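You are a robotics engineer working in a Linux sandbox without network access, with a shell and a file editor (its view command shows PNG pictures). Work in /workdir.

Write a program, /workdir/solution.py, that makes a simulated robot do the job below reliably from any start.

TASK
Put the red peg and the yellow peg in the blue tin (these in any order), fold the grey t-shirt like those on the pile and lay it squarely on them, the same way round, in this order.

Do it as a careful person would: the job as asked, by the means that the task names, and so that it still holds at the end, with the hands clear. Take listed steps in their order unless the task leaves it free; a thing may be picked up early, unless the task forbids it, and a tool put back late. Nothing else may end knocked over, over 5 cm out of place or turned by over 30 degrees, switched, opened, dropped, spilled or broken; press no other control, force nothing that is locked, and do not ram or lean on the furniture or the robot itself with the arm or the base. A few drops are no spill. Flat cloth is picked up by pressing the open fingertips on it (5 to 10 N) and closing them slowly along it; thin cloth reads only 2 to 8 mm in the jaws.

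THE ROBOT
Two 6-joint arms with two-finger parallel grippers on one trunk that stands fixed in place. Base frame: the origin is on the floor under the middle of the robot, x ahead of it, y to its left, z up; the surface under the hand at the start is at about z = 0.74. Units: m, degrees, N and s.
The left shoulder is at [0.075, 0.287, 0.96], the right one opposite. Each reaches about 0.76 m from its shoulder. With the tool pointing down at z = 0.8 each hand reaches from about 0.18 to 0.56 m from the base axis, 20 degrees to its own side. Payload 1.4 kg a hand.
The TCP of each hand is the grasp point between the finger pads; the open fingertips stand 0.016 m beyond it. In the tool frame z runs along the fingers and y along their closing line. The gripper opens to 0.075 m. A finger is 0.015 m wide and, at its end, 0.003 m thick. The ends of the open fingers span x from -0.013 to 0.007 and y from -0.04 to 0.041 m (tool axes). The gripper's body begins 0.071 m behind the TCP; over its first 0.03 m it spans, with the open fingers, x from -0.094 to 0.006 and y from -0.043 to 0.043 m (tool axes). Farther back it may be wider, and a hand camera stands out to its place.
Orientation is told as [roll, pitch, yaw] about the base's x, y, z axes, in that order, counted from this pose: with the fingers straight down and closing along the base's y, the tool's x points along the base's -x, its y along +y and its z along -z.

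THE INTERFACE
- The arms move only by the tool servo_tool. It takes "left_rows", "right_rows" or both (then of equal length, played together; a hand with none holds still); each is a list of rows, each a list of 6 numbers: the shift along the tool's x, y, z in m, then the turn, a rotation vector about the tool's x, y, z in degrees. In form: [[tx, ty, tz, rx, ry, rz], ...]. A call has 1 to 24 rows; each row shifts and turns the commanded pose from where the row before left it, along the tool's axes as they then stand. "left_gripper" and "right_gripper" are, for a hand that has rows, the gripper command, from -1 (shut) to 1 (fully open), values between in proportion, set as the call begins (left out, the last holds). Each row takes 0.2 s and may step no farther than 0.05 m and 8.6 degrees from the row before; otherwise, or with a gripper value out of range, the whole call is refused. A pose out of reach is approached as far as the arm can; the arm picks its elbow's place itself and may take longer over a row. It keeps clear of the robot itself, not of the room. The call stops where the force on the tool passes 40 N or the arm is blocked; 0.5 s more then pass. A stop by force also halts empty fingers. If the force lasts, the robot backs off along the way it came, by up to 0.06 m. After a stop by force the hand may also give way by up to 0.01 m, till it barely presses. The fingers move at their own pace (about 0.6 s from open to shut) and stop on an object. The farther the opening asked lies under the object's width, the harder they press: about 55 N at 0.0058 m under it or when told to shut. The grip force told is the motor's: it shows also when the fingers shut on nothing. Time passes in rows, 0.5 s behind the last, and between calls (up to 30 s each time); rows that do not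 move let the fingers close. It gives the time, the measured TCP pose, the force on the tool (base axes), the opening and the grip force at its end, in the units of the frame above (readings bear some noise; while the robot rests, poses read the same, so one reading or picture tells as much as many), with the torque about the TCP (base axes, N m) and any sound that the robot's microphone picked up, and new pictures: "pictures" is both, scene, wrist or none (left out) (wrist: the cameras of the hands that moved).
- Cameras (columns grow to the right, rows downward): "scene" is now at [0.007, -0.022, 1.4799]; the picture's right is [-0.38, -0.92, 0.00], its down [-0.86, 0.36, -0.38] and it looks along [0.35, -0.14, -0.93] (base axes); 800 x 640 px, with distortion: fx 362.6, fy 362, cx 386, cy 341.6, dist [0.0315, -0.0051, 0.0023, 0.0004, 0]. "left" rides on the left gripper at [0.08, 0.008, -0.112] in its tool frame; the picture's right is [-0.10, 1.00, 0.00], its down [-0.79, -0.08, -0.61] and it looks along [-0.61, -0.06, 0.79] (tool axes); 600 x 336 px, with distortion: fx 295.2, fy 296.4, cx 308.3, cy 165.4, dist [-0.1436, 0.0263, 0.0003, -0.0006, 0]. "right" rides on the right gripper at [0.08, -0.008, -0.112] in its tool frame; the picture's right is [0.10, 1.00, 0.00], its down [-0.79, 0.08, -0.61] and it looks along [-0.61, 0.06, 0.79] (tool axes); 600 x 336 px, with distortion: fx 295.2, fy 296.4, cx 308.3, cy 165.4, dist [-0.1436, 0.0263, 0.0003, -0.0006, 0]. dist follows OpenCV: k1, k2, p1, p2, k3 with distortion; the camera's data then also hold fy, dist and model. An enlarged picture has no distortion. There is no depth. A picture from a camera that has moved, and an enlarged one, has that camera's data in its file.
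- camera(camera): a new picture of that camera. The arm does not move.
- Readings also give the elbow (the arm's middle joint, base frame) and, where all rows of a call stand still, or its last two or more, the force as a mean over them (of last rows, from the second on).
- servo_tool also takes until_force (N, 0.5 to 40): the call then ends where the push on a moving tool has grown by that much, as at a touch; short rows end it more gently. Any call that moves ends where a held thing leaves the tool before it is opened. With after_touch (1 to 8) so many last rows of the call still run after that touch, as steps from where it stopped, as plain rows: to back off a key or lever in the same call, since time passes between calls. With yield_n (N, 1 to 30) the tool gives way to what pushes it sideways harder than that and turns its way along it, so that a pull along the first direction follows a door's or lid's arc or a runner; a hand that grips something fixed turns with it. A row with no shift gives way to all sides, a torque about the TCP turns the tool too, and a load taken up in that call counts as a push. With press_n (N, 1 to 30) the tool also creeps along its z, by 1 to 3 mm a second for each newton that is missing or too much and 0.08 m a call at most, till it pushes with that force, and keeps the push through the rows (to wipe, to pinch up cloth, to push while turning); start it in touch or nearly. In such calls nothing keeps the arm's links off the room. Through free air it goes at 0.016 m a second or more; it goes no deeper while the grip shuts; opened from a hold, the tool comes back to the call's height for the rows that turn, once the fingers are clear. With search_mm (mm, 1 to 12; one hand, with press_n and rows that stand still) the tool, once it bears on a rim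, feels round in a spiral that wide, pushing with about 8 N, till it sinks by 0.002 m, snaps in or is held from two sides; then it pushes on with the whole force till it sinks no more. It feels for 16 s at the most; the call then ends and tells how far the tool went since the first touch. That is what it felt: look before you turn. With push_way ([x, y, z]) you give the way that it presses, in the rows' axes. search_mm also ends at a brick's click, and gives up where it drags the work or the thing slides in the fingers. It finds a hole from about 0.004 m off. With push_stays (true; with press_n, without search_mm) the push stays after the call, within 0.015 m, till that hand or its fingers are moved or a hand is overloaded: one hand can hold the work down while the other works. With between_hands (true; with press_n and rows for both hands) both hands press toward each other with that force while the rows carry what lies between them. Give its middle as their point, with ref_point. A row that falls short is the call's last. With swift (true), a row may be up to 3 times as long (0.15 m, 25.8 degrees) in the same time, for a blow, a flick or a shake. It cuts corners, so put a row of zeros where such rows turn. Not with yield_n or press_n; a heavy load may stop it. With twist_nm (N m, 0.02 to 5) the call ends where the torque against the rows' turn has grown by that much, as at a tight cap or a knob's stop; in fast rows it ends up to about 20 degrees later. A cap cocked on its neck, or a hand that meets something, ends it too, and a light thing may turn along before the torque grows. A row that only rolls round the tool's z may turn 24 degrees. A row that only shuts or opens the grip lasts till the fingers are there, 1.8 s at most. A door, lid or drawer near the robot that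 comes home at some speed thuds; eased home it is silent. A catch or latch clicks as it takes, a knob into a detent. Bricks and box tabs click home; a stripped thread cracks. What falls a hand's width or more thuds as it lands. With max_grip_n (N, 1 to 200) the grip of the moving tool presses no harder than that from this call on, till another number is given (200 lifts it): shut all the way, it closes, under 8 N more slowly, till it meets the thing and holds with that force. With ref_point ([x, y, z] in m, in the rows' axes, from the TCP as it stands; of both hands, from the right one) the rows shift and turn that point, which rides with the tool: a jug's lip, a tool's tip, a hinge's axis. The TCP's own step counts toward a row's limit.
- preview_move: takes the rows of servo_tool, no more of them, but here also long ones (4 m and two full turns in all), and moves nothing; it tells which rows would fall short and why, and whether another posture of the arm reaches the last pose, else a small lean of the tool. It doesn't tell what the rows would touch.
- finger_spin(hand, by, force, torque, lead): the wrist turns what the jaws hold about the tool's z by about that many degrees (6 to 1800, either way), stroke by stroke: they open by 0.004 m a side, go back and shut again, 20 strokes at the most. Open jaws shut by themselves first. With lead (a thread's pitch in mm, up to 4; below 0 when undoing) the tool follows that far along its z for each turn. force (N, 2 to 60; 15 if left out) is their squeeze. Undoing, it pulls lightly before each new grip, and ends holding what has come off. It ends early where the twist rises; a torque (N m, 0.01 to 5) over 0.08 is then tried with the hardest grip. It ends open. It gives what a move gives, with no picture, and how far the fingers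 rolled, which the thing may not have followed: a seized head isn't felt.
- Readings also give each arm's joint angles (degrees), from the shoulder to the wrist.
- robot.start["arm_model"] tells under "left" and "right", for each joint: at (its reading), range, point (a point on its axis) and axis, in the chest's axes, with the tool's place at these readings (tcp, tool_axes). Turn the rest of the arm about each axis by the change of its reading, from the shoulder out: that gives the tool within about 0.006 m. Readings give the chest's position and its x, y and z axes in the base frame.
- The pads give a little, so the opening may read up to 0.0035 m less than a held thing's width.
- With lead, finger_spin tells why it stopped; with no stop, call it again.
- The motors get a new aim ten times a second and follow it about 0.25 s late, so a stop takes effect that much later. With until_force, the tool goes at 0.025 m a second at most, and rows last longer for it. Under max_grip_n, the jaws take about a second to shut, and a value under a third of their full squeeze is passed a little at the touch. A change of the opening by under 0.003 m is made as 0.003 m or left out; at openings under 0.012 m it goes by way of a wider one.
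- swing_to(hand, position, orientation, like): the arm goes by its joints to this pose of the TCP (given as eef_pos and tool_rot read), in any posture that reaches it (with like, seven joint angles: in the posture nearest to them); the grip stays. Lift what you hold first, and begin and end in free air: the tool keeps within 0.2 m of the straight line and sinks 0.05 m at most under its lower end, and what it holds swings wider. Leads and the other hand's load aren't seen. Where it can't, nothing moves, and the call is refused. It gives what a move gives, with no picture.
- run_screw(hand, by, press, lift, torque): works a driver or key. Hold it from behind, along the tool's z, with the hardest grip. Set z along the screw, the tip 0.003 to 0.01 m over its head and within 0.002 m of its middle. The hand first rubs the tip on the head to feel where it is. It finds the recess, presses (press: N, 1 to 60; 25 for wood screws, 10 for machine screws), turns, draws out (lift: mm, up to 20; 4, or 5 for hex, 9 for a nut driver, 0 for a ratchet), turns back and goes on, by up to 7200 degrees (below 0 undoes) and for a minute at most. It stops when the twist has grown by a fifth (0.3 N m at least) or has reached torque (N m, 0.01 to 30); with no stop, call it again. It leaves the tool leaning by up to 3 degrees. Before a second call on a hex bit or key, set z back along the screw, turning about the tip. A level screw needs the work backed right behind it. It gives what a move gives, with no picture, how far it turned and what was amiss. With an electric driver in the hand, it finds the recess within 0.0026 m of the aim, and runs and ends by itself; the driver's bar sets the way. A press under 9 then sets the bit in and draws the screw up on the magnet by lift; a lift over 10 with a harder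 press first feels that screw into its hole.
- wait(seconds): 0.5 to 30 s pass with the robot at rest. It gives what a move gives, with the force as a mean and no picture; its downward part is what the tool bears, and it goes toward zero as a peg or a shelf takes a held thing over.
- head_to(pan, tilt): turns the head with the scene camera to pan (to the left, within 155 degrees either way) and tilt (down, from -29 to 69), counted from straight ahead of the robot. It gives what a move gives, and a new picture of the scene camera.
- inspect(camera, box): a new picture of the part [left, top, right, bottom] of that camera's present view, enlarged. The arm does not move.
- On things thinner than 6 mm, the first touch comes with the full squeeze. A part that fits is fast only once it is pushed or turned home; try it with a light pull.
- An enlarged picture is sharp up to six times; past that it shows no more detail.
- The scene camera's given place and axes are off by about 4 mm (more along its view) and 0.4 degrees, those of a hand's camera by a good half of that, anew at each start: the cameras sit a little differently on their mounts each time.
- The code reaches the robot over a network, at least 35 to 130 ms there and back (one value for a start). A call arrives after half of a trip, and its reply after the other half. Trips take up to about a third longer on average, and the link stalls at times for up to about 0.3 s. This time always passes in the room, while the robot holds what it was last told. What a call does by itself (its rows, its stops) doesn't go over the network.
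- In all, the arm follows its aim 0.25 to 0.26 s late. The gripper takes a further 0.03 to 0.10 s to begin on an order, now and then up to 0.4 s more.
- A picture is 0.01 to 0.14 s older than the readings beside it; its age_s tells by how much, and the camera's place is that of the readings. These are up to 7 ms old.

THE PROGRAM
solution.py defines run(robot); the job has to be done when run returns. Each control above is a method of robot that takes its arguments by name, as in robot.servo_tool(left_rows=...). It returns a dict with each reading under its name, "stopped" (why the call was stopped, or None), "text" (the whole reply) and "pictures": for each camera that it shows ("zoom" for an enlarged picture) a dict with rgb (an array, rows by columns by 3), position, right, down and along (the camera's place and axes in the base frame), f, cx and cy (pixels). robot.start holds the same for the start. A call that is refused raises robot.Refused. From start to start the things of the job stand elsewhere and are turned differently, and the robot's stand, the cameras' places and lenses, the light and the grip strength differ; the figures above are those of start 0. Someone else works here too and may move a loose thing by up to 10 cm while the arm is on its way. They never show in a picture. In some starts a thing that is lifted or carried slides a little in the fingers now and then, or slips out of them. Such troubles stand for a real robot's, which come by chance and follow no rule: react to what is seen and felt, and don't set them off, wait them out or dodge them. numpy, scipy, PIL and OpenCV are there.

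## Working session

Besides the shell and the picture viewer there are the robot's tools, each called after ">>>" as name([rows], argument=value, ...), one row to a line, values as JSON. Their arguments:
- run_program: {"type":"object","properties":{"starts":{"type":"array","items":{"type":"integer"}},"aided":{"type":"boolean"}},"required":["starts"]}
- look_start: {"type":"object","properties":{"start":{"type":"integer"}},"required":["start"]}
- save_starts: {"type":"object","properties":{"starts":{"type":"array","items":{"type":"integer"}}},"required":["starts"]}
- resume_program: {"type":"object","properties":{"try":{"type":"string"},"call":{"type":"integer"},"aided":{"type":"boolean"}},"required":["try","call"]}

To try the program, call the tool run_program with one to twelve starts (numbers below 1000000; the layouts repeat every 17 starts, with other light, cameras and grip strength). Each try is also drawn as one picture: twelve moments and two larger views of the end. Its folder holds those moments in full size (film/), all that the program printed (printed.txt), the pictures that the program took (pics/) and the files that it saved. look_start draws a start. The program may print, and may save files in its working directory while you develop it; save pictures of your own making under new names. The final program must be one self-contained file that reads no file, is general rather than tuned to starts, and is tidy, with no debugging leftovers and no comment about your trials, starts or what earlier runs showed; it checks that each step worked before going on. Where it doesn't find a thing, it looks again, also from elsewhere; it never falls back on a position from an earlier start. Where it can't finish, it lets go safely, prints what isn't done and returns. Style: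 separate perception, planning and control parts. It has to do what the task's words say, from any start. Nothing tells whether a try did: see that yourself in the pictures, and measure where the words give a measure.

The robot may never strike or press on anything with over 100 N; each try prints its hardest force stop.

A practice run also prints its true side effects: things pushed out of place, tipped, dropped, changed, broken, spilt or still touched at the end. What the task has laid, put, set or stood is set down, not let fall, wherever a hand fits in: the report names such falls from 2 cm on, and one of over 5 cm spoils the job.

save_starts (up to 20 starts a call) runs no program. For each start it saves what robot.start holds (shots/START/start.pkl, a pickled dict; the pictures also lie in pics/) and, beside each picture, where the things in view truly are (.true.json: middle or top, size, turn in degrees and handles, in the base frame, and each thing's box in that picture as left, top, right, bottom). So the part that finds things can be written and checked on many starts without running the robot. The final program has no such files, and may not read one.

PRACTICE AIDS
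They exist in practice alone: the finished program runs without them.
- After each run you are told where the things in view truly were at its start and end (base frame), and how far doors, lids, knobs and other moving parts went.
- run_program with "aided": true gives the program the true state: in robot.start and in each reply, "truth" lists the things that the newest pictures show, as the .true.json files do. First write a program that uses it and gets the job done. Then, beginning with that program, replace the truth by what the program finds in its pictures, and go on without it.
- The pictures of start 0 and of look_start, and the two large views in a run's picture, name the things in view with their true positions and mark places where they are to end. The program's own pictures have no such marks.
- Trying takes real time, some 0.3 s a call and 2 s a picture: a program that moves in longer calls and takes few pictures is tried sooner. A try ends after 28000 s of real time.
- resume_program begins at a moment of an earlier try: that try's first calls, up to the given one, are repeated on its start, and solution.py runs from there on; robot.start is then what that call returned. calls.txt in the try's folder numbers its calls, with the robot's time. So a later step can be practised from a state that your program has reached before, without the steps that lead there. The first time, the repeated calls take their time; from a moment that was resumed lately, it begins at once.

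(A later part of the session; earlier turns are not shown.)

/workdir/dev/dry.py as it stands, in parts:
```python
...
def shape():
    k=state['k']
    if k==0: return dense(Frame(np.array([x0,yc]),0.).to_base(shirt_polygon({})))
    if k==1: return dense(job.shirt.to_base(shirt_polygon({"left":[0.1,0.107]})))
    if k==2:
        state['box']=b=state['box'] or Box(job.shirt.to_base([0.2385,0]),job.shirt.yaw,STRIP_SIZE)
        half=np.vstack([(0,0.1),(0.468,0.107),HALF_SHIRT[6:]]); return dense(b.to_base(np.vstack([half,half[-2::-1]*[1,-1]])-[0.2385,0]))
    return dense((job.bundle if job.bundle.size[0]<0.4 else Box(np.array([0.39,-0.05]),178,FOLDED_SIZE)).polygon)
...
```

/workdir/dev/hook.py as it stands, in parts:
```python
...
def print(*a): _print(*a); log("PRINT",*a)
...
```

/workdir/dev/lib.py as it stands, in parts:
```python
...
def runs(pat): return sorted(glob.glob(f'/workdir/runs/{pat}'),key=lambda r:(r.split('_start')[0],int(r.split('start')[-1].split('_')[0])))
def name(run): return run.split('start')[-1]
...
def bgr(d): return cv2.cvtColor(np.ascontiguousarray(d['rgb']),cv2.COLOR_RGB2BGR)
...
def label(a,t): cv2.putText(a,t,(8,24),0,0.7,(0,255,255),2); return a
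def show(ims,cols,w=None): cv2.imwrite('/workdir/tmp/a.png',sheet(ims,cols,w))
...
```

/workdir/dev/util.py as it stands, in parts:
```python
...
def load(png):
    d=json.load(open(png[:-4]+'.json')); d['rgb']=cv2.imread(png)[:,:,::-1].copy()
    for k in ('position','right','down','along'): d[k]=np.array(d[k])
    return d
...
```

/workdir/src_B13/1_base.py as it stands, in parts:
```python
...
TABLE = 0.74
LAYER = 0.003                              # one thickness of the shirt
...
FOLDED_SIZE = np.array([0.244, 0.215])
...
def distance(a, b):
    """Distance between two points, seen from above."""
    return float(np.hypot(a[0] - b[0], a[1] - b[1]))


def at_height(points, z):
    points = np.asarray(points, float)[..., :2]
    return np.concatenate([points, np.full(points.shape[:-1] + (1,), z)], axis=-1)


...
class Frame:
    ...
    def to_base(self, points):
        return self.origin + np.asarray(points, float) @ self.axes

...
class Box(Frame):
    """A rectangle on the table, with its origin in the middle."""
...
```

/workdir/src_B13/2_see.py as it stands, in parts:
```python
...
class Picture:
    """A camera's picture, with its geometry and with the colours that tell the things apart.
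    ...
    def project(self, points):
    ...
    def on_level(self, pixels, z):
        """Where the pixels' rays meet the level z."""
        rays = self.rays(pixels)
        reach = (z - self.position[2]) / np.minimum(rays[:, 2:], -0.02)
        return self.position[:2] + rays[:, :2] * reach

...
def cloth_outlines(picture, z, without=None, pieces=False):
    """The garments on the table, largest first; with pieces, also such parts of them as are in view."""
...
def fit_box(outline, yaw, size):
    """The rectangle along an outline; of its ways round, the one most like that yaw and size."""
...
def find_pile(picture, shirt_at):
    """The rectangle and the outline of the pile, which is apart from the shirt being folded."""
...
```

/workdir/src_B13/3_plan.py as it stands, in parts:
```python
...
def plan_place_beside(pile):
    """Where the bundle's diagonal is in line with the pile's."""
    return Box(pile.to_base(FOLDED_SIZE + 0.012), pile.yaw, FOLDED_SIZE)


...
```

```bash
cd /workdir && cat dev/lib.py dev/stages.py dev/laid.py; ls runs/065_start213/pics | grep png | tr '\n' ' '; sed -n 1,60p src/1_base.py
```

```text
import sys,re,glob; sys.path.insert(0,'/workdir/dev')
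from util import *
for _f in sorted(glob.glob('/workdir/src/[1-3]_*.py')): exec(open(_f).read())
np.set_printoptions(precision=3,suppress=True,linewidth=220)
def runs(pat): return sorted(glob.glob(f'/workdir/runs/{pat}'),key=lambda r:(r.split('_start')[0],int(r.split('start')[-1].split('_')[0])))
def name(run): return run.split('start')[-1]
def events(run):
    """list of dict(step, kind 'pic'|'peek'|'found'|'truth', ...) in order"""
    files={c:sorted(glob.glob(f'{run}/pics/*_{c}.png')) for c in ('zoom','scene','left','right')}
    for c in ('scene','left','right'): files[c]=[f for f in files[c] if '/000_' not in f]
    tips={}; k={c:0 for c in files}; step=None; out=[]; last=None
    for l in open(run+'/log.txt'):
        if l.startswith('=='): step=l.split()[1].strip(';')
        for h,v in re.findall(r' ([lr])\d+ \[([^\]]*)\]',l if 'servo' in l else ''): tips[{'l':'left','r':'right'}[h]]=np.array(v.split(),float)
        m=re.search(r'pic:(\w+)',l)
        if m and k[m[1]]<len(files[m[1]]):
            last=dict(step=step,cam=m[1],file=files[m[1]][k[m[1]]],found=[],tips=dict(tips),peek=None,truth=last and last['truth']); k[m[1]]+=1; out.append(last)
        elif l.startswith('PEEK'): last['peek']=eval(l[5:])
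        elif l.startswith('   >') and last: last['found'].append(l[5:].strip())
        elif l.startswith('      T') and last: last['truth']=eval('['+l[8:].replace(') (','),(')+']')
    return out
def fr(t): return Frame(np.array(t[:2]),t[2])
def bgr(d): return cv2.cvtColor(np.ascontiguousarray(d['rgb']),cv2.COLOR_RGB2BGR)
def dots(a,p,pts,z,col,r=1):
    for q in p.project(at_height(pts,z)): cv2.circle(a,tuple(map(int,q)),r,col,-1)
def poly(a,p,pts,z,col): cv2.polylines(a,[np.int32(p.project(at_height(pts,z)))],True,col,1)
def label(a,t): cv2.putText(a,t,(8,24),0,0.7,(0,255,255),2); return a
def show(ims,cols,w=None): cv2.imwrite('/workdir/tmp/a.png',sheet(ims,cols,w))
def outline_near(picture, places, z):
    outlines=[o for o in cloth_outlines(picture,z) if signed_distance(o.contour,places).min()<0.05]
    return min(outlines,key=lambda o:np.linalg.norm(o.middle-np.reshape(places,(-1,2)),axis=1).min(),default=None)
import sys,re; sys.path.insert(0,'/workdir/dev')
from util import *
# usage: stages.py runpattern half res  step:index ...   (pictures of the shirt, centred on what was found)
pat,half,res=sys.argv[1],float(sys.argv[2]),float(sys.argv[3]); want=[w.split(':') for w in sys.argv[4:] if ':' in w]
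cols=[int(w) for w in sys.argv[4:] if ':' not in w]
ims=[]
for run in sorted(glob.glob(f'/workdir/runs/{pat}'),key=lambda r:int(r.split('start')[-1].split('_')[0])):
    files=sorted(glob.glob(run+'/pics/*zoom.png')); L=open(run+'/log.txt').read().split('\n')
    shots={}; k=0; step=None; pile=None
    for n,l in enumerate(L):
        if l.startswith('=='):
            step=l.split()[1].strip(';'); m=re.search(r'pile=Box\(\[\s*(\S+)\s+(\S+?)\s*\],(\S+?),',l); pile=m and [float(x) for x in m.groups()]
        if 'pic:zoom' in l:
            nxt=' '.join(x for x in L[n+1:n+5] if x.startswith('   >'))
            m=re.search(r'> (find_\w+|fit_box): \(?(?:Box|Frame)\(\[\s*(\S+)\s+(\S+?)\s*\],([-\d.]+)',nxt)
            if step=='end' and pile: c=pile[:2]
            elif 'find_pile' in nxt: c=None
            elif m: c=[float(m[2])+(0.24 if 'shirt' in m[1] else 0.1 if 'hem' in m[1] else 0),float(m[3])]
            elif step=='end': c=[0.45,-0.06]
            else: c=None
            if c and k<len(files): shots.setdefault(step,[]).append((files[k],c,pile))
            k+=1
    for s,i in want:
        try: f,c,pile=shots[s][int(i)]
        except (KeyError,IndexError): ims.append(np.zeros((10,10,3),np.uint8)); continue
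        hx,hy=half,min(half,0.2)
        z=0.79 if s=='end' and pile else 0.748
        im=top(load(f),z,(c[0]-hx,c[0]+hx),(c[1]-hy,c[1]+hy),res=res)
        im=np.uint8(np.clip(im*(235./max(np.percentile(im,99.3),1)),0,255))
        if s=='end' and pile:
            a=np.radians(pile[2]); R=np.array([[np.cos(a),np.sin(a)],[-np.sin(a),np.cos(a)]])
            P=np.array([(1,1),(1,-1),(-1,-1),(-1,1)])*[0.122,0.1075]@R
            cv2.polylines(im,[np.int32(np.c_[(hy-P[:,1])/res,(hx-P[:,0])/res])],True,(0,0,255),1)
        cv2.putText(im,f"{run.split('start')[-1]} {s}:{i}",(25,32),0,0.6,(0,255,255),1); ims.append(im)
cv2.imwrite('/workdir/tmp/a.png',sheet(ims,cols[0] if cols else len(want)))
exec(open('/workdir/dev/lib.py').read())
T=[]
for pat in sys.argv[1:]:
  for r in runs(pat):
    ev=events(r); pk=[i for i,e in enumerate(ev) if e['peek'] and e['peek']['name']=='laid']
    if not pk: continue
    i=pk[0]; e=ev[i]; P=e['peek']
    st=[x for x in ev[:i] if x['step']=='4' and any(f.startswith('find_bundle') for f in x['found'])][-1]
    hg=[x for x in ev[:i] if any(f.startswith('find_hem') for f in x['found'])][-1]
    af=[x for x in ev[i:] if any(f.startswith('find_bundle') for f in x['found'])][0]
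    sh=lambda x:[t for t in x['truth'] if t[0]=='grey t-shirt'][0]
    p=Picture(load(st['file'])); strip=fr(P['strip']); ol=outline_near(p,strip.origin,TABLE+2*LAYER)
    own=strip.to_own(ol.contour); top=own[own[:,0]>0.15]
    pts=[top[np.argmax(top[:,0]+0.0*top[:,1]-1*(top[:,1]*s<0))] for s in (1,-1)]   # collar points
    colv=np.mean(pts,axis=0)[1]
    low=own[own[:,0]<own[:,0].min()+0.05]; hemv=(low[:,1].max()+low[:,1].min())/2
    held=np.array(P['held']); hem=fr(P['hem'])
    hands=np.mean([hem.to_own(P['pose'][h][:2]) for h in SIDE],axis=0)
    def rel(x): t=sh(x); return hem.to_own(t[2]), hem.to_own(np.mean(t[1][:2],axis=0))
    n,h=rel(e); n0,h0=rel(hg); n1,h1=rel(af)
    p2=Picture(load(af['file'])); b=fit_box(outline_near(p2,np.array(sh(af)[5][:2]),0.749),Box(hem.origin,hem.yaw,FOLDED_SIZE))
    cam=(strip.to_own(sh(st)[2])[1]-colv)
    row=1000*np.array([colv,hemv,colv-held[:,1].mean(),hands[1],n[1]-cam-hands[1],n[1]-cam,n1[1]-cam,h[1]-h0[1],h1[1]-h0[1],n1[0]-h1[0],cam]); T.append(row)
    print(r[-11:].replace('_start',' '),' '.join(f"{k} {v:4.0f}" for k,v in zip('collar hem collar-held hands neck-hands neck after hemmoved ->  du cam'.split(),row)),f"yaw {strip.yaw:.1f} {hem.yaw:.1f}")
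T=np.array(T); print(T.mean(0).round(),T.std(0).round()); print('corr',np.corrcoef(T[:,2],T[:,4])[0,1],'resid',(T[:,4]-T[:,2]).mean(),(T[:,4]-T[:,2]).std())
000_left.png 000_right.png 000_scene.png 002_scene.png 003_zoom.png 004_zoom.png 005_zoom.png 006_zoom.png 010_left.png 020_left.png 036_zoom.png 037_zoom.png 038_zoom.png 039_zoom.png 040_zoom.png 041_zoom.png 046_left.png 056_left.png 068_zoom.png 069_zoom.png 070_scene.png 071_zoom.png 076_right.png 087_left.png 096_zoom.png 100_zoom.png 106_zoom.png 107_zoom.png 108_zoom.png 112_left.png 123_right.png 132_zoom.png 136_zoom.png 139_zoom.png 145_zoom.png 146_scene.png 147_zoom.png 148_zoom.png 158_zoom.png 162_left.png 172_right.png 185_zoom.png 188_zoom.png 192_zoom.png 197_zoom.png 198_zoom.png 210_zoom.png 222_zoom.png 223_zoom.png 224_zoom.png 235_zoom.png 236_zoom.png 237_zoom.png 240_right.png 250_zoom.png 253_zoom.png 262_zoom.png """Put two pegs in a tin, fold a t-shirt like those on a pile and lay it on the pile.

The shirt lies face down with its collar away from the robot. Its sides are folded in and its
shoulders are folded over onto its hem, which leaves it face up. It is then turned round on the
table, slid beside the pile and drawn onto the pile by one corner.

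Lengths are in m, angles in degrees and forces in N. A garment's own frame has u towards the
collar and v to the left of that.
"""
import re
from contextlib import suppress
from dataclasses import dataclass

import cv2
import numpy as np
from scipy import ndimage
from scipy.optimize import least_squares
from scipy.spatial.transform import Rotation

# ======================================================================================
# The things and the robot
# ======================================================================================

TABLE = 0.74
LAYER = 0.003                              # one thickness of the shirt
PEG_SIZE = np.array([0.076, 0.02, 0.016])
TIN_INSIDE = np.array([0.104, 0.094])
TIN_WALL, TIN_FLOOR, TIN_RIM = 0.003, 0.744, 0.775
FOLDED_SIZE = np.array([0.244, 0.215])
HALF_WIDTH = 0.103                         # of the strip that the folded sides leave; it spreads a little
PILE_TOP = 0.781
# The left half of the flat shirt, from the hem's corner round the sleeve to the collar.
HALF_SHIRT = np.array([(0, 0.182), (0.288, 0.182), (0.276, 0.216), (0.376, 0.279),
                       (0.386, 0.273), (0.444, 0.169), (0.481, 0.073), (0.495, 0.057),
                       (0.481, 0.03), (0.477, 0)])
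SHIRT_LENGTH = HALF_SHIRT[:, 0].max()
STRIP_SIZE = np.array([HALF_SHIRT[-1, 0], 2 * HALF_WIDTH])

SIDE = {"left": 1, "right": -1}
OTHER = {"left": "right", "right": "left"}
SHOULDER = {hand: np.array([0.06, 0.3 * side, 0.96]) for hand, side in SIDE.items()}
PLATE_FRONT, PLATE_TOP, PLATE_HALF_WIDTH = 0.165, 0.877, 0.49    # the space kept round the arms' plate
FULL_OPENING = 0.075
FINGERTIP = np.array([-0.003, 0, 0.016])   # in the tool frame
TOOL_DOWN = np.diag([-1.0, 1.0, -1.0])


class Setback(Exception):
    """A step did not work."""


class Slip(Setback):
    """Cloth has slipped out of a hand."""


# ======================================================================================
# Geometry
# ======================================================================================

def wrap(angle, period=360):
```

```bash
cd /workdir && cat > dev/before.py <<'EOF'
# top views of the bundle before it is drawn onto the pile (picture before the last hand picture), in its own frame
exec(open('/workdir/dev/lib.py').read())
PILES={0:(.317,-.538,-91),1:(.389,-.505,-81),2:(.404,-.501,-93),3:(.34,-.455,-88),4:(.384,-.571,-89),5:(.39,-.578,-89),6:(.33,-.547,-104),7:(.359,-.607,-99),8:(.411,-.484,-96),9:(.304,-.494,-85),10:(.322,-.505,-80),11:(.38,-.502,-96),12:(.341,-.513,-79),13:(.419,-.514,-91),14:(.33,-.564,-76),15:(.401,-.567,-90),16:(.383,-.576,-83)}
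ims=[]; res=0.00095; half=0.16
num=lambda f:int(f.split('/')[-1][:3])
for r in [r for p in sys.argv[2:] for r in runs(p)]:
    x,y,yaw=PILES[int(name(r))%17]; true=Box(np.array([x,y]),yaw+90,FOLDED_SIZE)
    files=sorted(glob.glob(r+'/pics/*zoom.png'))
    hands=sorted(glob.glob(r+'/pics/*_right.png')); lefts=sorted(glob.glob(r+'/pics/*_left.png'))
    if sys.argv[1]=='beside':
        first=[num(f) for f in hands if num(f)>num(lefts[-1])+25][0]
        f=[f for f in files if num(f)<first][-1]; guess=plan_place_beside(true); yaw0=true.yaw
    else:
        last=max(num(lefts[-1]),[num(f) for f in hands if num(f)<num(lefts[-1])+25][-1])
        c=[f for f in files if num(f)>last]
        k=[i for i in range(len(c)-1) if num(c[i+1])==num(c[i])+1][0]
        f=c[k+1]; guess=Box(np.array([0.4,-0.03]),180,FOLDED_SIZE); yaw0=180
    d=load(f); p=Picture(d); z=TABLE+3*LAYER
    ol=min(cloth_outlines(p,z),key=lambda o:distance(o.middle,guess.origin))
    b=fit_box(ol,yaw0,FOLDED_SIZE)
    g=np.arange(half,-half,-res); V_,U_=np.meshgrid(g,g)
    uv=np.float32(p.project(at_height(b.to_base(np.stack([U_,V_],-1)),z)))
    im=cv2.remap(bgr(d),uv[...,0],uv[...,1],cv2.INTER_LINEAR)
    im=np.uint8(np.clip(im*(235./max(np.percentile(im,99.3),1)),0,255))
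    a,bb=FOLDED_SIZE/2; cv2.rectangle(im,(int((half-bb)/res),int((half-a)/res)),(int((half+bb)/res),int((half+a)/res)),(0,0,255),1)
    ims.append(label(im,name(r))); print(name(r),f[-12:],np.round(b.size*1000),round(b.yaw,1))
show(ims,4)
EOF
python dev/before.py beside '065_start*' && cp tmp/a.png tmp/b.png && python dev/before.py laid '065_start*'
```

```text
212 257_zoom.png [241. 224.] -5.6
213 237_zoom.png [244. 221.] 2.6
214 241_zoom.png [240. 215.] 9.0
215 249_zoom.png [236. 220.] 0.1
216 239_zoom.png [240. 215.] 8.7
227 246_zoom.png [243. 217.] -13.9
228 252_zoom.png [247. 218.] -8.5
229 253_zoom.png [234. 206.] -10.9
230 250_zoom.png [239. 209.] 2.6
231 239_zoom.png [237. 215.] 9.6
232 246_zoom.png [238. 210.] -5.8
233 238_zoom.png [241. 216.] 8.9
212 219_zoom.png [243. 226.] 180.0
213 198_zoom.png [252. 214.] 183.4
214 203_zoom.png [250. 215.] 177.7
215 207_zoom.png [244. 215.] 174.6
216 199_zoom.png [243. 212.] 181.1
227 206_zoom.png [247. 214.] 181.3
228 214_zoom.png [249. 215.] 184.2
229 214_zoom.png [238. 205.] 176.6
230 211_zoom.png [246. 208.] 178.9
231 201_zoom.png [243. 214.] 175.7
232 205_zoom.png [247. 209.] 177.9
233 199_zoom.png [243. 210.] 181.4
```

View /workdir/tmp/b.png

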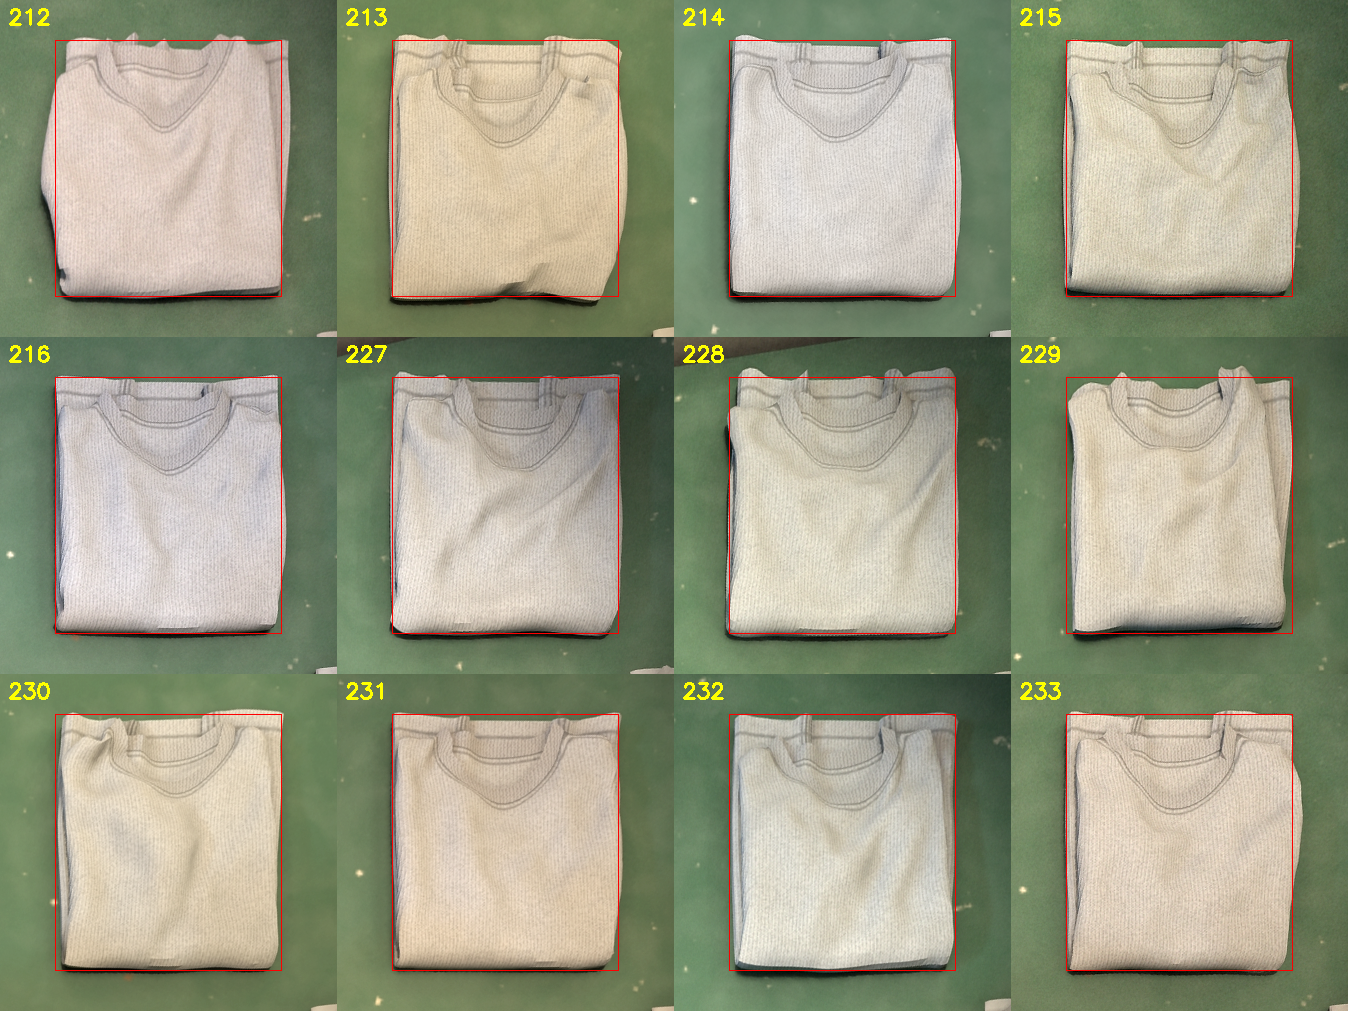

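```bash
cd /workdir && cat > dev/pileview.py <<'EOF'
exec(open('/workdir/dev/lib.py').read())
PILES={0:(.317,-.538,-91),1:(.389,-.505,-81),2:(.404,-.501,-93),3:(.34,-.455,-88),4:(.384,-.571,-89),5:(.39,-.578,-89),6:(.33,-.547,-104),7:(.359,-.607,-99),8:(.411,-.484,-96),9:(.304,-.494,-85),10:(.322,-.505,-80),11:(.38,-.502,-96),12:(.341,-.513,-79),13:(.419,-.514,-91),14:(.33,-.564,-76),15:(.401,-.567,-90),16:(.383,-.576,-83)}
ims=[]; res=0.00095; half=0.16
for r in [r for p in sys.argv[1:] for r in runs(p)][:4]:
    x,y,yaw=PILES[int(name(r))%17]; true=Box(np.array([x,y]),yaw+90,FOLDED_SIZE)
    files=sorted(glob.glob(r+'/pics/*zoom.png')); pile=None
    for f in files[::-1][1:]:
        p=Picture(load(f))
        if distance(p.on_level(np.array(p.shape[::-1])/2,TABLE)[0],true.origin)<0.1:
            got=find_pile(p,np.array([0.45,-0.06]))
            if got and distance(got[0].origin,true.origin)<0.04: pile=got[0]; break
    d=load(f)
    g=np.arange(half,-half,-res); V_,U_=np.meshgrid(g,g)
    uv=np.float32(p.project(at_height(pile.to_base(np.stack([U_,V_],-1)),0.775)))
    im=cv2.remap(bgr(d),uv[...,0],uv[...,1],cv2.INTER_LINEAR)
    im=np.uint8(np.clip(im*(235./max(np.percentile(im,99.3),1)),0,255))
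    a,b=FOLDED_SIZE/2; cv2.rectangle(im,(int((half-b)/res),int((half-a)/res)),(int((half+b)/res),int((half+a)/res)),(0,0,255),1)
    ims.append(label(im,name(r)))
show(ims,4)
EOF
cp tmp/a.png tmp/laid065.png; python dev/pileview.py '065_start*'; sed -n '/^def find_far_fold/,/^def /p;/^def find_hem/,/^def /p;/^def is_neat/,/^def /p' src/2_see.py; cat src/4_act.py
```

```text
def is_neat(bundle, outline):
    return np.abs(bundle.size - FOLDED_SIZE).max() < 0.025 and share_on(bundle.polygon, outline.edge) > 0.8


def find_pile(picture, shirt_at):
def find_hem(picture, expected):
    """The frame at the middle of a strip's near end; the hands may hide the rest of the strip."""
    points = cloth_edges(picture, TABLE + 2 * LAYER)
    points = points[(np.abs(expected.to_own(points) - [0.03, 0]) < [0.13, 0.16]).all(axis=1)]
    if len(points) < 40:
        return None

    def misfit(place):
        end = np.array([(0, 0.5), (0, -0.5), (1, -0.5), (1, 0.5)]) * [1, place[3]]
        return signed_distance(end, Frame(place[:2], place[2]).to_own(points))

    nearest = expected.to_base([np.percentile(expected.to_own(points)[:, 0], 15), 0])
    place = robust_fit(misfit, [*nearest, expected.yaw, 0.2], [0.03, 0.03, 6, 0.03], (0.02, 0.006))
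    return Frame(place[:2], place[2]) if np.mean(np.abs(misfit(place)) < 0.01) > 0.5 else None


def find_far_fold(picture, hem):
def find_far_fold(picture, hem):
    """How far from the hem the fold lies on the left and on the right; the hands may hide the rest."""
    points = hem.to_own(cloth_edges(picture, TABLE + 3 * LAYER))
    u, v = points[(np.abs(points - [FOLDED_SIZE[0], 0]) < [0.05, 0.085]).all(axis=1)].T
    if len(u) < 25:
        return None
    return robust_fit(lambda ends: np.interp(-v, [-0.09, 0.09], ends) - u, [np.median(u)] * 2, [0.03] * 2, EDGE_SCALES)


# ---------------------------------------------------------------------------- from a hand

# Where a hand's own fingers show in its camera, as shares of the picture's width and height.
FINGERS_IN_VIEW = np.array([(0.41, 0.33), (0.625, 0.33), (0.83, 0.74), (0.83, 1), (0.2, 1), (0.2, 0.74)])
SHUT_FINGERS_IN_VIEW = np.array([(0.47, 0.35), (0.565, 0.35), (0.71, 0.76), (0.72, 1), (0.31, 1), (0.32, 0.76)])


def seen_from(error, tip, points):
# ======================================================================================
# Control
# ======================================================================================

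STRAIGHT_UP = np.array([0, 0, 0.008])


class Arms:
    """Moves the hands. Poses are true ones: the readings' known error is allowed for."""

    MOST_ROWS = 24

    def __init__(self, robot):
        self.robot, self.reply = robot, robot.start
        self.error, self.skew = {}, {}      # how each hand is truly shifted and turned from its reading
        self.forget_errors()

    def forget_errors(self):
        for hand in SIDE:
            self.error[hand], self.skew[hand] = np.zeros(3), np.eye(3)

    def reading(self, hand):
        roll, pitch, yaw = self.reply[hand + "_tool_rot"]
        axes = tool_axes(yaw, -pitch, roll)
        return Pose(np.array(self.reply[hand + "_eef_pos"]) + tip_offset(axes), axes)

    def pose(self, hand):
        read = self.reading(hand)
        return Pose(read.tip + self.error[hand] + sag(hand, read.tip), self.skew[hand] @ read.axes)

    def as_read(self, hand, pose):
        return Pose(pose.tip - self.error[hand] - sag(hand, pose.tip), self.skew[hand].T @ pose.axes)

    def poses(self):
        return {hand: self.pose(hand) for hand in SIDE}

    def opening(self, hand):
        return self.reply[hand + "_grip_width"]

    def holds(self, hand):
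        return self.opening(hand) > 0.0004 and self.reply[hand + "_grasp_force"] > 4.5

    def correct(self, hand, error):
        """Take note that the hand is truly off its reading by error (shift, then turn)."""
        self.error[hand] = error[:3] - sag(hand, self.reading(hand).tip)
        self.skew[hand] = Rotation.from_rotvec(error[3:], degrees=True).as_matrix()

    def workable(self, hand, pose):
        """The pose, leant as far as it takes to stay within reach with the readings' error."""
        read = self.as_read(hand, pose)
        read = read.raised(pose.tip[2] - read.tip[2])
        if shortfall(hand, read.tcp, read.axes, GOOD_MARGIN - 3) < 1:
            return pose
        return Pose(pose.tip, self.skew[hand] @ hand_pose(hand, read.tip, *read.angles, level=True).axes)

    def come_to_rest(self):
        """The soft arms swing on after a move, and the readings don't show it."""
        self.reply = self.robot.wait(seconds=0.5)

    def look(self, hand):
        self.come_to_rest()
        return Picture(self.robot.camera(camera=hand)["pictures"][hand])

    def _play(self, rows, grips, **options):
        """Play the rows; tell how many were done before one fell short."""
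        grips = {hand + "_gripper": float(np.clip(2 * width / FULL_OPENING - 1, -1, 1))
                 for hand, width in (grips or {}).items()}
        count = len(next(iter(rows.values())))
        for first in range(0, count, self.MOST_ROWS):
            part = {hand + "_rows": rows[hand][first:first + self.MOST_ROWS] for hand in rows}
            self.reply = self.robot.servo_tool(**part, **grips, **options)
            stopped = self.reply["stopped"]
            if stopped and "left the tool" in stopped:
                return count
            if stopped:
                raise Setback(f"a move was stopped ({stopped})")
            short = re.search(r"as far as the arm can: row (\d+)", self.reply["text"])
            if short:
                return first + int(short.group(1)) - 1
        return count

    def _rows(self, stages, step, turn):
        """The rows from where the hands have got to through the stages, and each row's stage."""
        now = {hand: self.reading(hand) for hand in stages[0]}
        rows, stage_of_row = {hand: [] for hand in now}, []
        for index, stage in enumerate(stages):
            goals = {hand: self.as_read(hand, goal) for hand, goal in stage.items()}
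            count = int(np.ceil(max(max(np.linalg.norm(goal.tcp - now[hand].tcp) / step,
                                        np.linalg.norm(now[hand].turn_to(goal)) / turn, 1)
                                    for hand, goal in goals.items())))
            for hand, goal in goals.items():
                poses = [now[hand].towards(goal, share) for share in np.linspace(0, 1, count + 1)]
                rows[hand] += [np.r_[(b.tcp - a.tcp) @ a.axes, a.turn_to(b)].tolist()
                               for a, b in zip(poses, poses[1:])]
            stage_of_row += [index] * count
            now = goals
        return rows, stage_of_row

    def follow(self, paths, step=0.025, turn=7.0, grips=None, rest=0, must_arrive=True, **options):
        """Move the hands through their poses together; a pose that they can't reach is left out."""
        stages = [dict(zip(paths, goals)) for goals in zip(*paths.values())]
        while stages:
            rows, stage_of_row = self._rows(stages, step, turn)
            done = self._play({hand: rows[hand] + [[0] * 6] * rest for hand in rows}, grips, **options)
            stages = stages[stage_of_row[done] + 1:] if done < len(stage_of_row) else []
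        for hand, path in paths.items():
            if must_arrive and np.linalg.norm(self.pose(hand).tip - path[-1].tip) > 0.04:
                raise Setback(self.reply["stopped"] or f"the {hand} hand did not get where it was sent")

    def go(self, goals, **options):
        self.follow({hand: [goal] for hand, goal in goals.items()}, **options)

    def settle(self, goals, at_rest=False):
        """Take out what the soft joints have left of the way to the goals."""
        if at_rest:
            self.come_to_rest()
        if any(np.linalg.norm(self.pose(hand).tip - goal.tip) > 0.003 for hand, goal in goals.items()):
            self.go(goals)

    def stay(self, hands, rows=1, grips=None, **options):
        self._play({hand: [[0] * 6] * rows for hand in hands}, grips, **options)

    def travel(self, goals, height=TRAVEL_HEIGHT, step=0.04, grips=None):
        paths = {hand: route(hand, self.pose(hand), goal, height) for hand, goal in goals.items()}
        self.follow(paths, step=step, turn=8.0, grips=grips)

    def park(self):
        self.forget_errors()
        away = {hand: pose for hand, pose in PARKED.items()
                if np.linalg.norm(self.pose(hand).tip - pose.tip) > 0.03}
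        if not away:
            return
        try:
            self.travel(away)
        except Setback:
            for hand, pose in away.items():
                self.go({hand: self.pose(hand).shifted([0.02, 0, 0.04])}, must_arrive=False)
                self.travel({hand: pose})

    def pressing(self, hand, force):
        """The options of a call that keeps the hand pressed down."""
        return {"press_n": force, "push_way": (-self.reading(hand).axes[2]).tolist()}

    def touch_down(self, hand, pose, force):
        """Bring the fingertips down on what lies at the pose, till they sink no more."""
        self.go({hand: pose.raised(0.004)}, rest=3, **self.pressing(hand, force))
        for _ in range(4):
            before = self.pose(hand).tip[2]
            self.stay([hand], 2, **self.pressing(hand, force))
            if before - self.pose(hand).tip[2] < 0.003:
                return
        raise Setback(f"the {hand} hand found nothing to press on")

    def pinch(self, hand, pose, opening, ground=TABLE):
        """Press the open fingertips on cloth and close them along it."""
        pose = self.workable(hand, pose)
        self.go({hand: pose.raised(0.016)}, grips={hand: opening}, rest=1)
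        for _ in range(2):
            if distance(self.pose(hand).tip, pose.tip) > 0.004:
                self.go({hand: pose.raised(0.014)}, rest=1)
        self.touch_down(hand, pose, 7)
        self.error[hand][2] += ground + 0.003 - self.pose(hand).tip[2]
        for width in (0.03, 0.012):
            if width < opening - 0.015:
                self.stay([hand], grips={hand: width}, **self.pressing(hand, 7))
        self.stay([hand], grips={hand: 0})

    def carry(self, paths, step=0.02):
        """Take the held cloth along the paths."""
        paths = {hand: [self.workable(hand, pose) for pose in path] for hand, path in paths.items()}
        self.follow(paths, step=step, grips={hand: 0 for hand in paths}, must_arrive=False)
        for hand in paths:
            if not self.holds(hand):
                raise Slip(f"the shirt slipped out of the {hand} hand")
        self.settle({hand: path[-1] for hand, path in paths.items()})

    def rise(self, shifts):
        """Shift the hands a little, each its own way, and lift them clear of the work and of each other."""
        paths = {}
        for hand, shift in shifts.items():
            out = self.pose(hand).shifted(shift)
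            apart = 0.02 * (len(shifts) - 1) * direction(heading(out.tip - self.pose(OTHER[hand]).tip))
            up = hand_pose(hand, out.tip + at_height(apart, 0.06), *out.angles)
            paths[hand] = [within_reach(hand, out), self.workable(hand, up)]
        self.follow(paths, must_arrive=False)

    def let_go(self, aways, opening=0.024):
        """Open the hands and draw them out of the cloth."""
        self.stay(aways, grips={hand: opening for hand in aways})
        self.rise(aways)

    def push_along(self, paths, opening, force=6, step=0.015):
        """Press the open fingertips on folded cloth and take it along the paths over the table."""
        self.travel({hand: path[0].raised(0.025) for hand, path in paths.items()},
                    grips={hand: opening for hand in paths})
        for hand, path in paths.items():
            self.touch_down(hand, path[0], force)
        offsets = {hand: self.pose(hand).tip - path[0].tip for hand, path in paths.items()}
        pressing = self.pressing(*paths, force) if len(paths) == 1 else {"press_n": force}
        self.follow({hand: [pose.shifted(offsets[hand]) for pose in path[1:]] for hand, path in paths.items()},
                    step=step, turn=6.0, must_arrive=False, **pressing)
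        self.rise({hand: STRAIGHT_UP for hand in paths})
```

View /workdir/tmp/a.png

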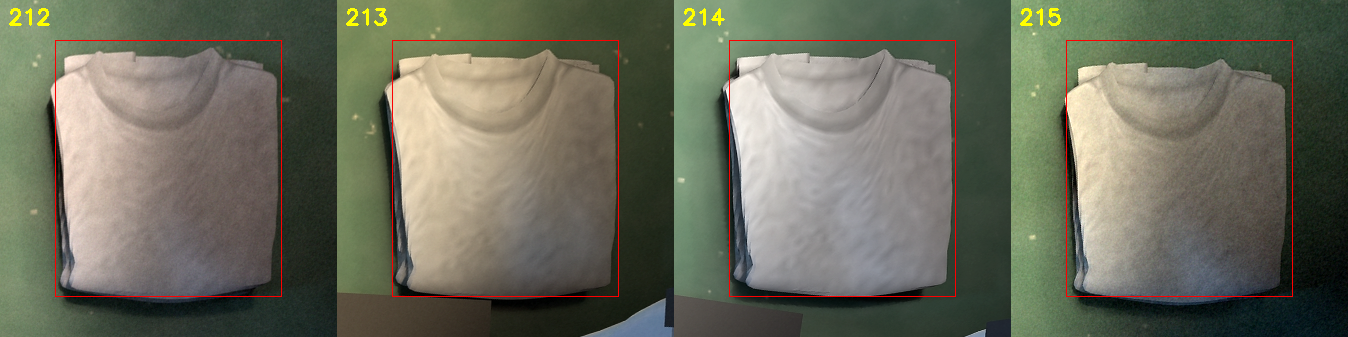

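View /workdir/tmp/laid065.png

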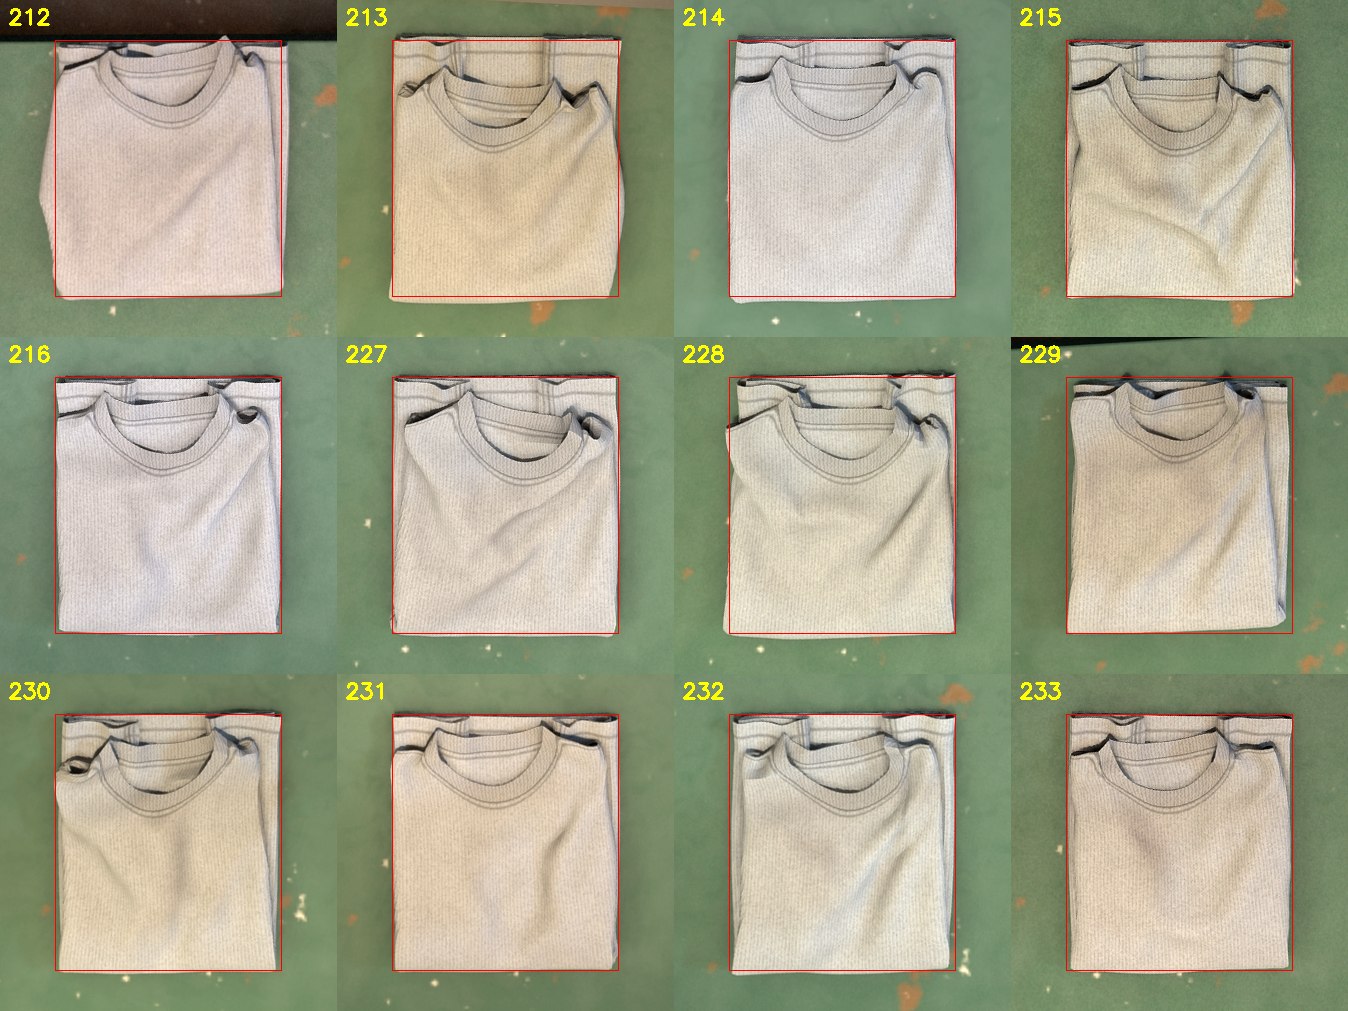

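```bash
cd /workdir && sed -n 180,198p runs/065_start213/calls.txt | cut -c1-260; cat dev/laidu.py; cat dev/hook.py; cat dev/cfg.py; cat dev/starts.py | head -30
```

```text
180 303.4 s servo_tool
181 305.0 s servo_tool
182 306.0 s servo_tool
183 307.6 s servo_tool
184 308.6 s servo_tool
185 309.6 s servo_tool
186 313.4 s servo_tool
187 314.9 s servo_tool
188 319.5 s servo_tool
189 319.6 s inspect
190 319.7 s inspect
191 319.9 s inspect
192 325.4 s servo_tool
193 326.1 s servo_tool
194 327.7 s servo_tool
195 328.7 s servo_tool
196 329.7 s servo_tool
197 335.1 s servo_tool
198 336.5 s servo_tool
exec(open('/workdir/dev/lib.py').read())
T=[]
for pat in sys.argv[1:]:
  for r in runs(pat):
    ev=events(r); pk=[i for i,e in enumerate(ev) if e['peek'] and e['peek']['name']=='laid']
    if not pk: continue
    i=pk[0]; e=ev[i]; P=e['peek']
    st=[x for x in ev[:i] if x['step']=='4' and any(f.startswith('find_bundle') for f in x['found'])][-1]
    hg=[x for x in ev[:i] if any(f.startswith('find_hem') for f in x['found'])][-1]
    af=[x for x in ev[i:] if any(f.startswith('find_bundle') for f in x['found'])][0]
    sh=lambda x:[t for t in x['truth'] if t[0]=='grey t-shirt'][0]
    hem=fr(P['hem']); hands=[hem.to_own(P['pose'][h][:2])[0] for h in SIDE]
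    def rel(x): t=sh(x); return hem.to_own(t[2])[0], hem.to_own(np.mean(t[1][:2],axis=0))[0]
    n,h=rel(e); n0,h0=rel(hg); n1,h1=rel(af); ns,hs=rel(st)
    row=1000*np.array([ns-hs,h0,h-h0,h1-h,*hands,n-np.mean(hands),n1-n,n1-h1,sh(hg)[2][2]-0.96,sh(e)[2][2]-0.74,P['w']['left'],P['w']['right']]); T.append(row)
    print(r[-11:].replace('_start',' '),' '.join(f"{k} {v:4.0f}" for k,v in zip('len hem-seen hemmoved onrelease L R neck-hands neckrelease du hangz laidz w w'.split(),row)))
T=np.array(T); print(T.mean(0).round(),T.std(0).round())


# ---------------------------------------------------------------- DEV HOOK
import pickle, traceback, time as _time
np.set_printoptions(precision=4, suppress=True, linewidth=220)
_LOG = open("log.txt", "w")
_print=print
def log(*a): _print(*a, file=_LOG, flush=True)
def short(v):
    if isinstance(v, Box): return f"Box({v.origin},{v.yaw:.1f},{v.size})"
    if isinstance(v, Frame): return f"Frame({v.origin},{v.yaw:.1f})"
    if isinstance(v, Outline): return f"Outline(area {v.area:.4f})"
    if isinstance(v, Pose): return f"Pose({v.tip},{np.round(v.angles)})"
    if isinstance(v, tuple): return "(" + ", ".join(map(short, v)) + ")"
    return str(v)
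def traced(name):
    f = globals()[name]
    def g(*a, **k):
        r = f(*a, **k); log(f"   > {name}: {short(r)}"); return r
    globals()[name] = g
for _n in TRACE.split(): traced(_n)
def print(*a): _print(*a); log("PRINT",*a)
_follow=Arms.follow
def follow(self,paths,*a,**k):
    try: return _follow(self,paths,*a,**k)
    finally: log("      d",*[f"{h[0]}{np.round(1000*(self.pose(h).tip-p[-1].tip))}" for h,p in paths.items()])
Arms.follow=follow
_eg,_he,_last=edge_gaps,hand_error,[]
def edge_gaps(*a):
    _last[:]=[_eg(*a)]; return _last[0]
def hand_error(*a):
    r=_he(*a); g=_last[0]; g=g[np.isfinite(g)]; q=np.zeros(6) if r is None else r
    log("   > fit",np.round(q[:3]*1000),np.round(q[3:],1),len(g),np.mean(np.abs(g)<4).round(2),"UNTRUSTED" if r is None else "")
    return r
class Proxy:
    def __init__(s, r): s.r = r; s.start = r.start; s.Refused = r.Refused; s.n = 0; s.truth = None; s.pics = []
    def __getattr__(s, name):
        def call(**k):
            r = getattr(s.r, name)(**k); s.n += 1; s.last = r
            o = f"{s.n:3d} {r.get('clock', 0):6.1f} {name[:5]}"
            if name == "servo_tool":
                for h in SIDE:
                    if h + "_rows" in k:
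                        a = tool_axes(r[h + "_tool_rot"][2], -r[h + "_tool_rot"][1], r[h + "_tool_rot"][0])
                        p = Pose(np.array(r[h + "_eef_pos"]) + tip_offset(a), a)
                        o += f" {h[0]}{len(k[h + '_rows'])} {np.round(p.tip, 3)} {np.round(p.angles)} F{np.round(r[h + '_ft_force'])} w{r[h + '_grip_width'] * 1000:.1f} g{r[h + '_grasp_force']:.0f}"
                if "press_n" in k: o += " P"
            for c in r.get("pictures", {}): o += " pic:" + c
            log(o, r.get("stopped") or "")
            for l in r["text"].split("\n"):
                if l and not l.startswith(("left_", "right_", "clock", "chest", "head", "left joints", "right joints", "stops so", "stopped in")) and name == "servo_tool": log("      !", l[:250])
            if r.get("truth") and ("scene" in r["pictures"] or "zoom" in r["pictures"]):
                t = [(t["name"], t.get("own_corners"), t.get("neck"), t.get("top_z"), t.get("corners"), t.get("centre")) if t["name"] == "grey t-shirt" else (t["name"], t.get("centre", t.get("top")), t["yaw"], t.get("tilt")) for t in r["truth"] if t["name"] in WATCH]
                if t != s.truth and t: log("      T", *t)
                s.truth = t
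            return r
        return call
def run(robot):
    robot = Proxy(robot); job = Job(robot)
    SETUP(job)
    for i, (name, *step) in enumerate(job.steps()):
        if i not in STEPS: continue
        log(f"== {i} {name}; after call {robot.n}; tin={short(job.tin)} shirt={short(job.shirt)} bundle={short(job.bundle)} pile={short(job.pile)}")
        try:
            if not job.attempt(name,*step): print("GAVE UP",name); break
        except Exception:
            log(traceback.format_exc()); print("CRASH", traceback.format_exc()[-600:]); break
    log(f"== end; after call {robot.n}; tin={short(job.tin)} shirt={short(job.shirt)} bundle={short(job.bundle)} pile={short(job.pile)}")
    try: job.make_safe() if any(job.arms.opening(h)<0.02 for h in SIDE) else job.arms.park(); FINISH(job)
    except Exception as e: print('END',e)

TRACE="depth_on_cloth find_shirt find_flat_shirt find_half_folded_shirt find_lifted_shirt find_held_fold dragged_spots fit_box find_pile find_hem find_far_fold plan_work_place tin_from_hand peg_in_hand find_overhang"
WATCH=("grey t-shirt","folded grey t-shirt")
STEPS=range(8)
V={}
ORDER=[0,12,39,8, 4,22,36,7, 5,17,2,24]
def SETUP(job): pass
def FINISH(job): job.pile and job.eyes.close_up(job.pile.origin,0.28)
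def plain(v):
    if isinstance(v,dict): return {k:plain(x) for k,x in v.items()}
    if isinstance(v,Frame): return (*np.round(v.origin,4).tolist(),round(float(v.yaw),2))
    if isinstance(v,Pose): return (*np.round(v.tip,4).tolist(),*np.round(v.angles,1).tolist())
    if isinstance(v,np.ndarray): return np.round(v,4).tolist()
    if isinstance(v,(tuple,list)): return [plain(x) for x in v]
    if isinstance(v,(np.floating,float)): return round(float(v),4)
    return v
def NOTE(name,**info): log("NOTE",repr(dict(name=name,**plain(info))))
def PEEK(job,name,place,radius,info):
    job.eyes.close_up(place,radius); n=job.arms.robot.n
    log("PEEK",repr(dict(name=name,call=n,**plain(info),pose={h:plain(job.arms.pose(h)) for h in SIDE},w={h:job.arms.opening(h) for h in SIDE})))
def PEGPEEK(*a): pass
STARTS={322.7: 3, 431.1: 39, 441.6: 8, 320.4: 42, 374.6: 5, 426.6: 17, 376.8: 10, 416.3: 21, 361.5: 9, 418.2: 2, 381.6: 11, 375.1: 25, 437.1: 13, 329.3: 6, 367.7: 14, 390.9: 19, 342.6: 29, 403.5: 24, 348.5: 36, 339.7: 41, 422.7: 7, 362.6: 0, 383.7: 22, 350.7: 15, 376.3: 45, 315.6: 12, 371.9: 16, 366.9: 4, 318.2: 38, 427.6: 1, 321.1: 28, 323.7: 34}
def which(job):
    p=job.arms.robot.start['pictures']
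    return STARTS.get(round(p['scene']['f'],2),0) if 'scene' in p else 0
```

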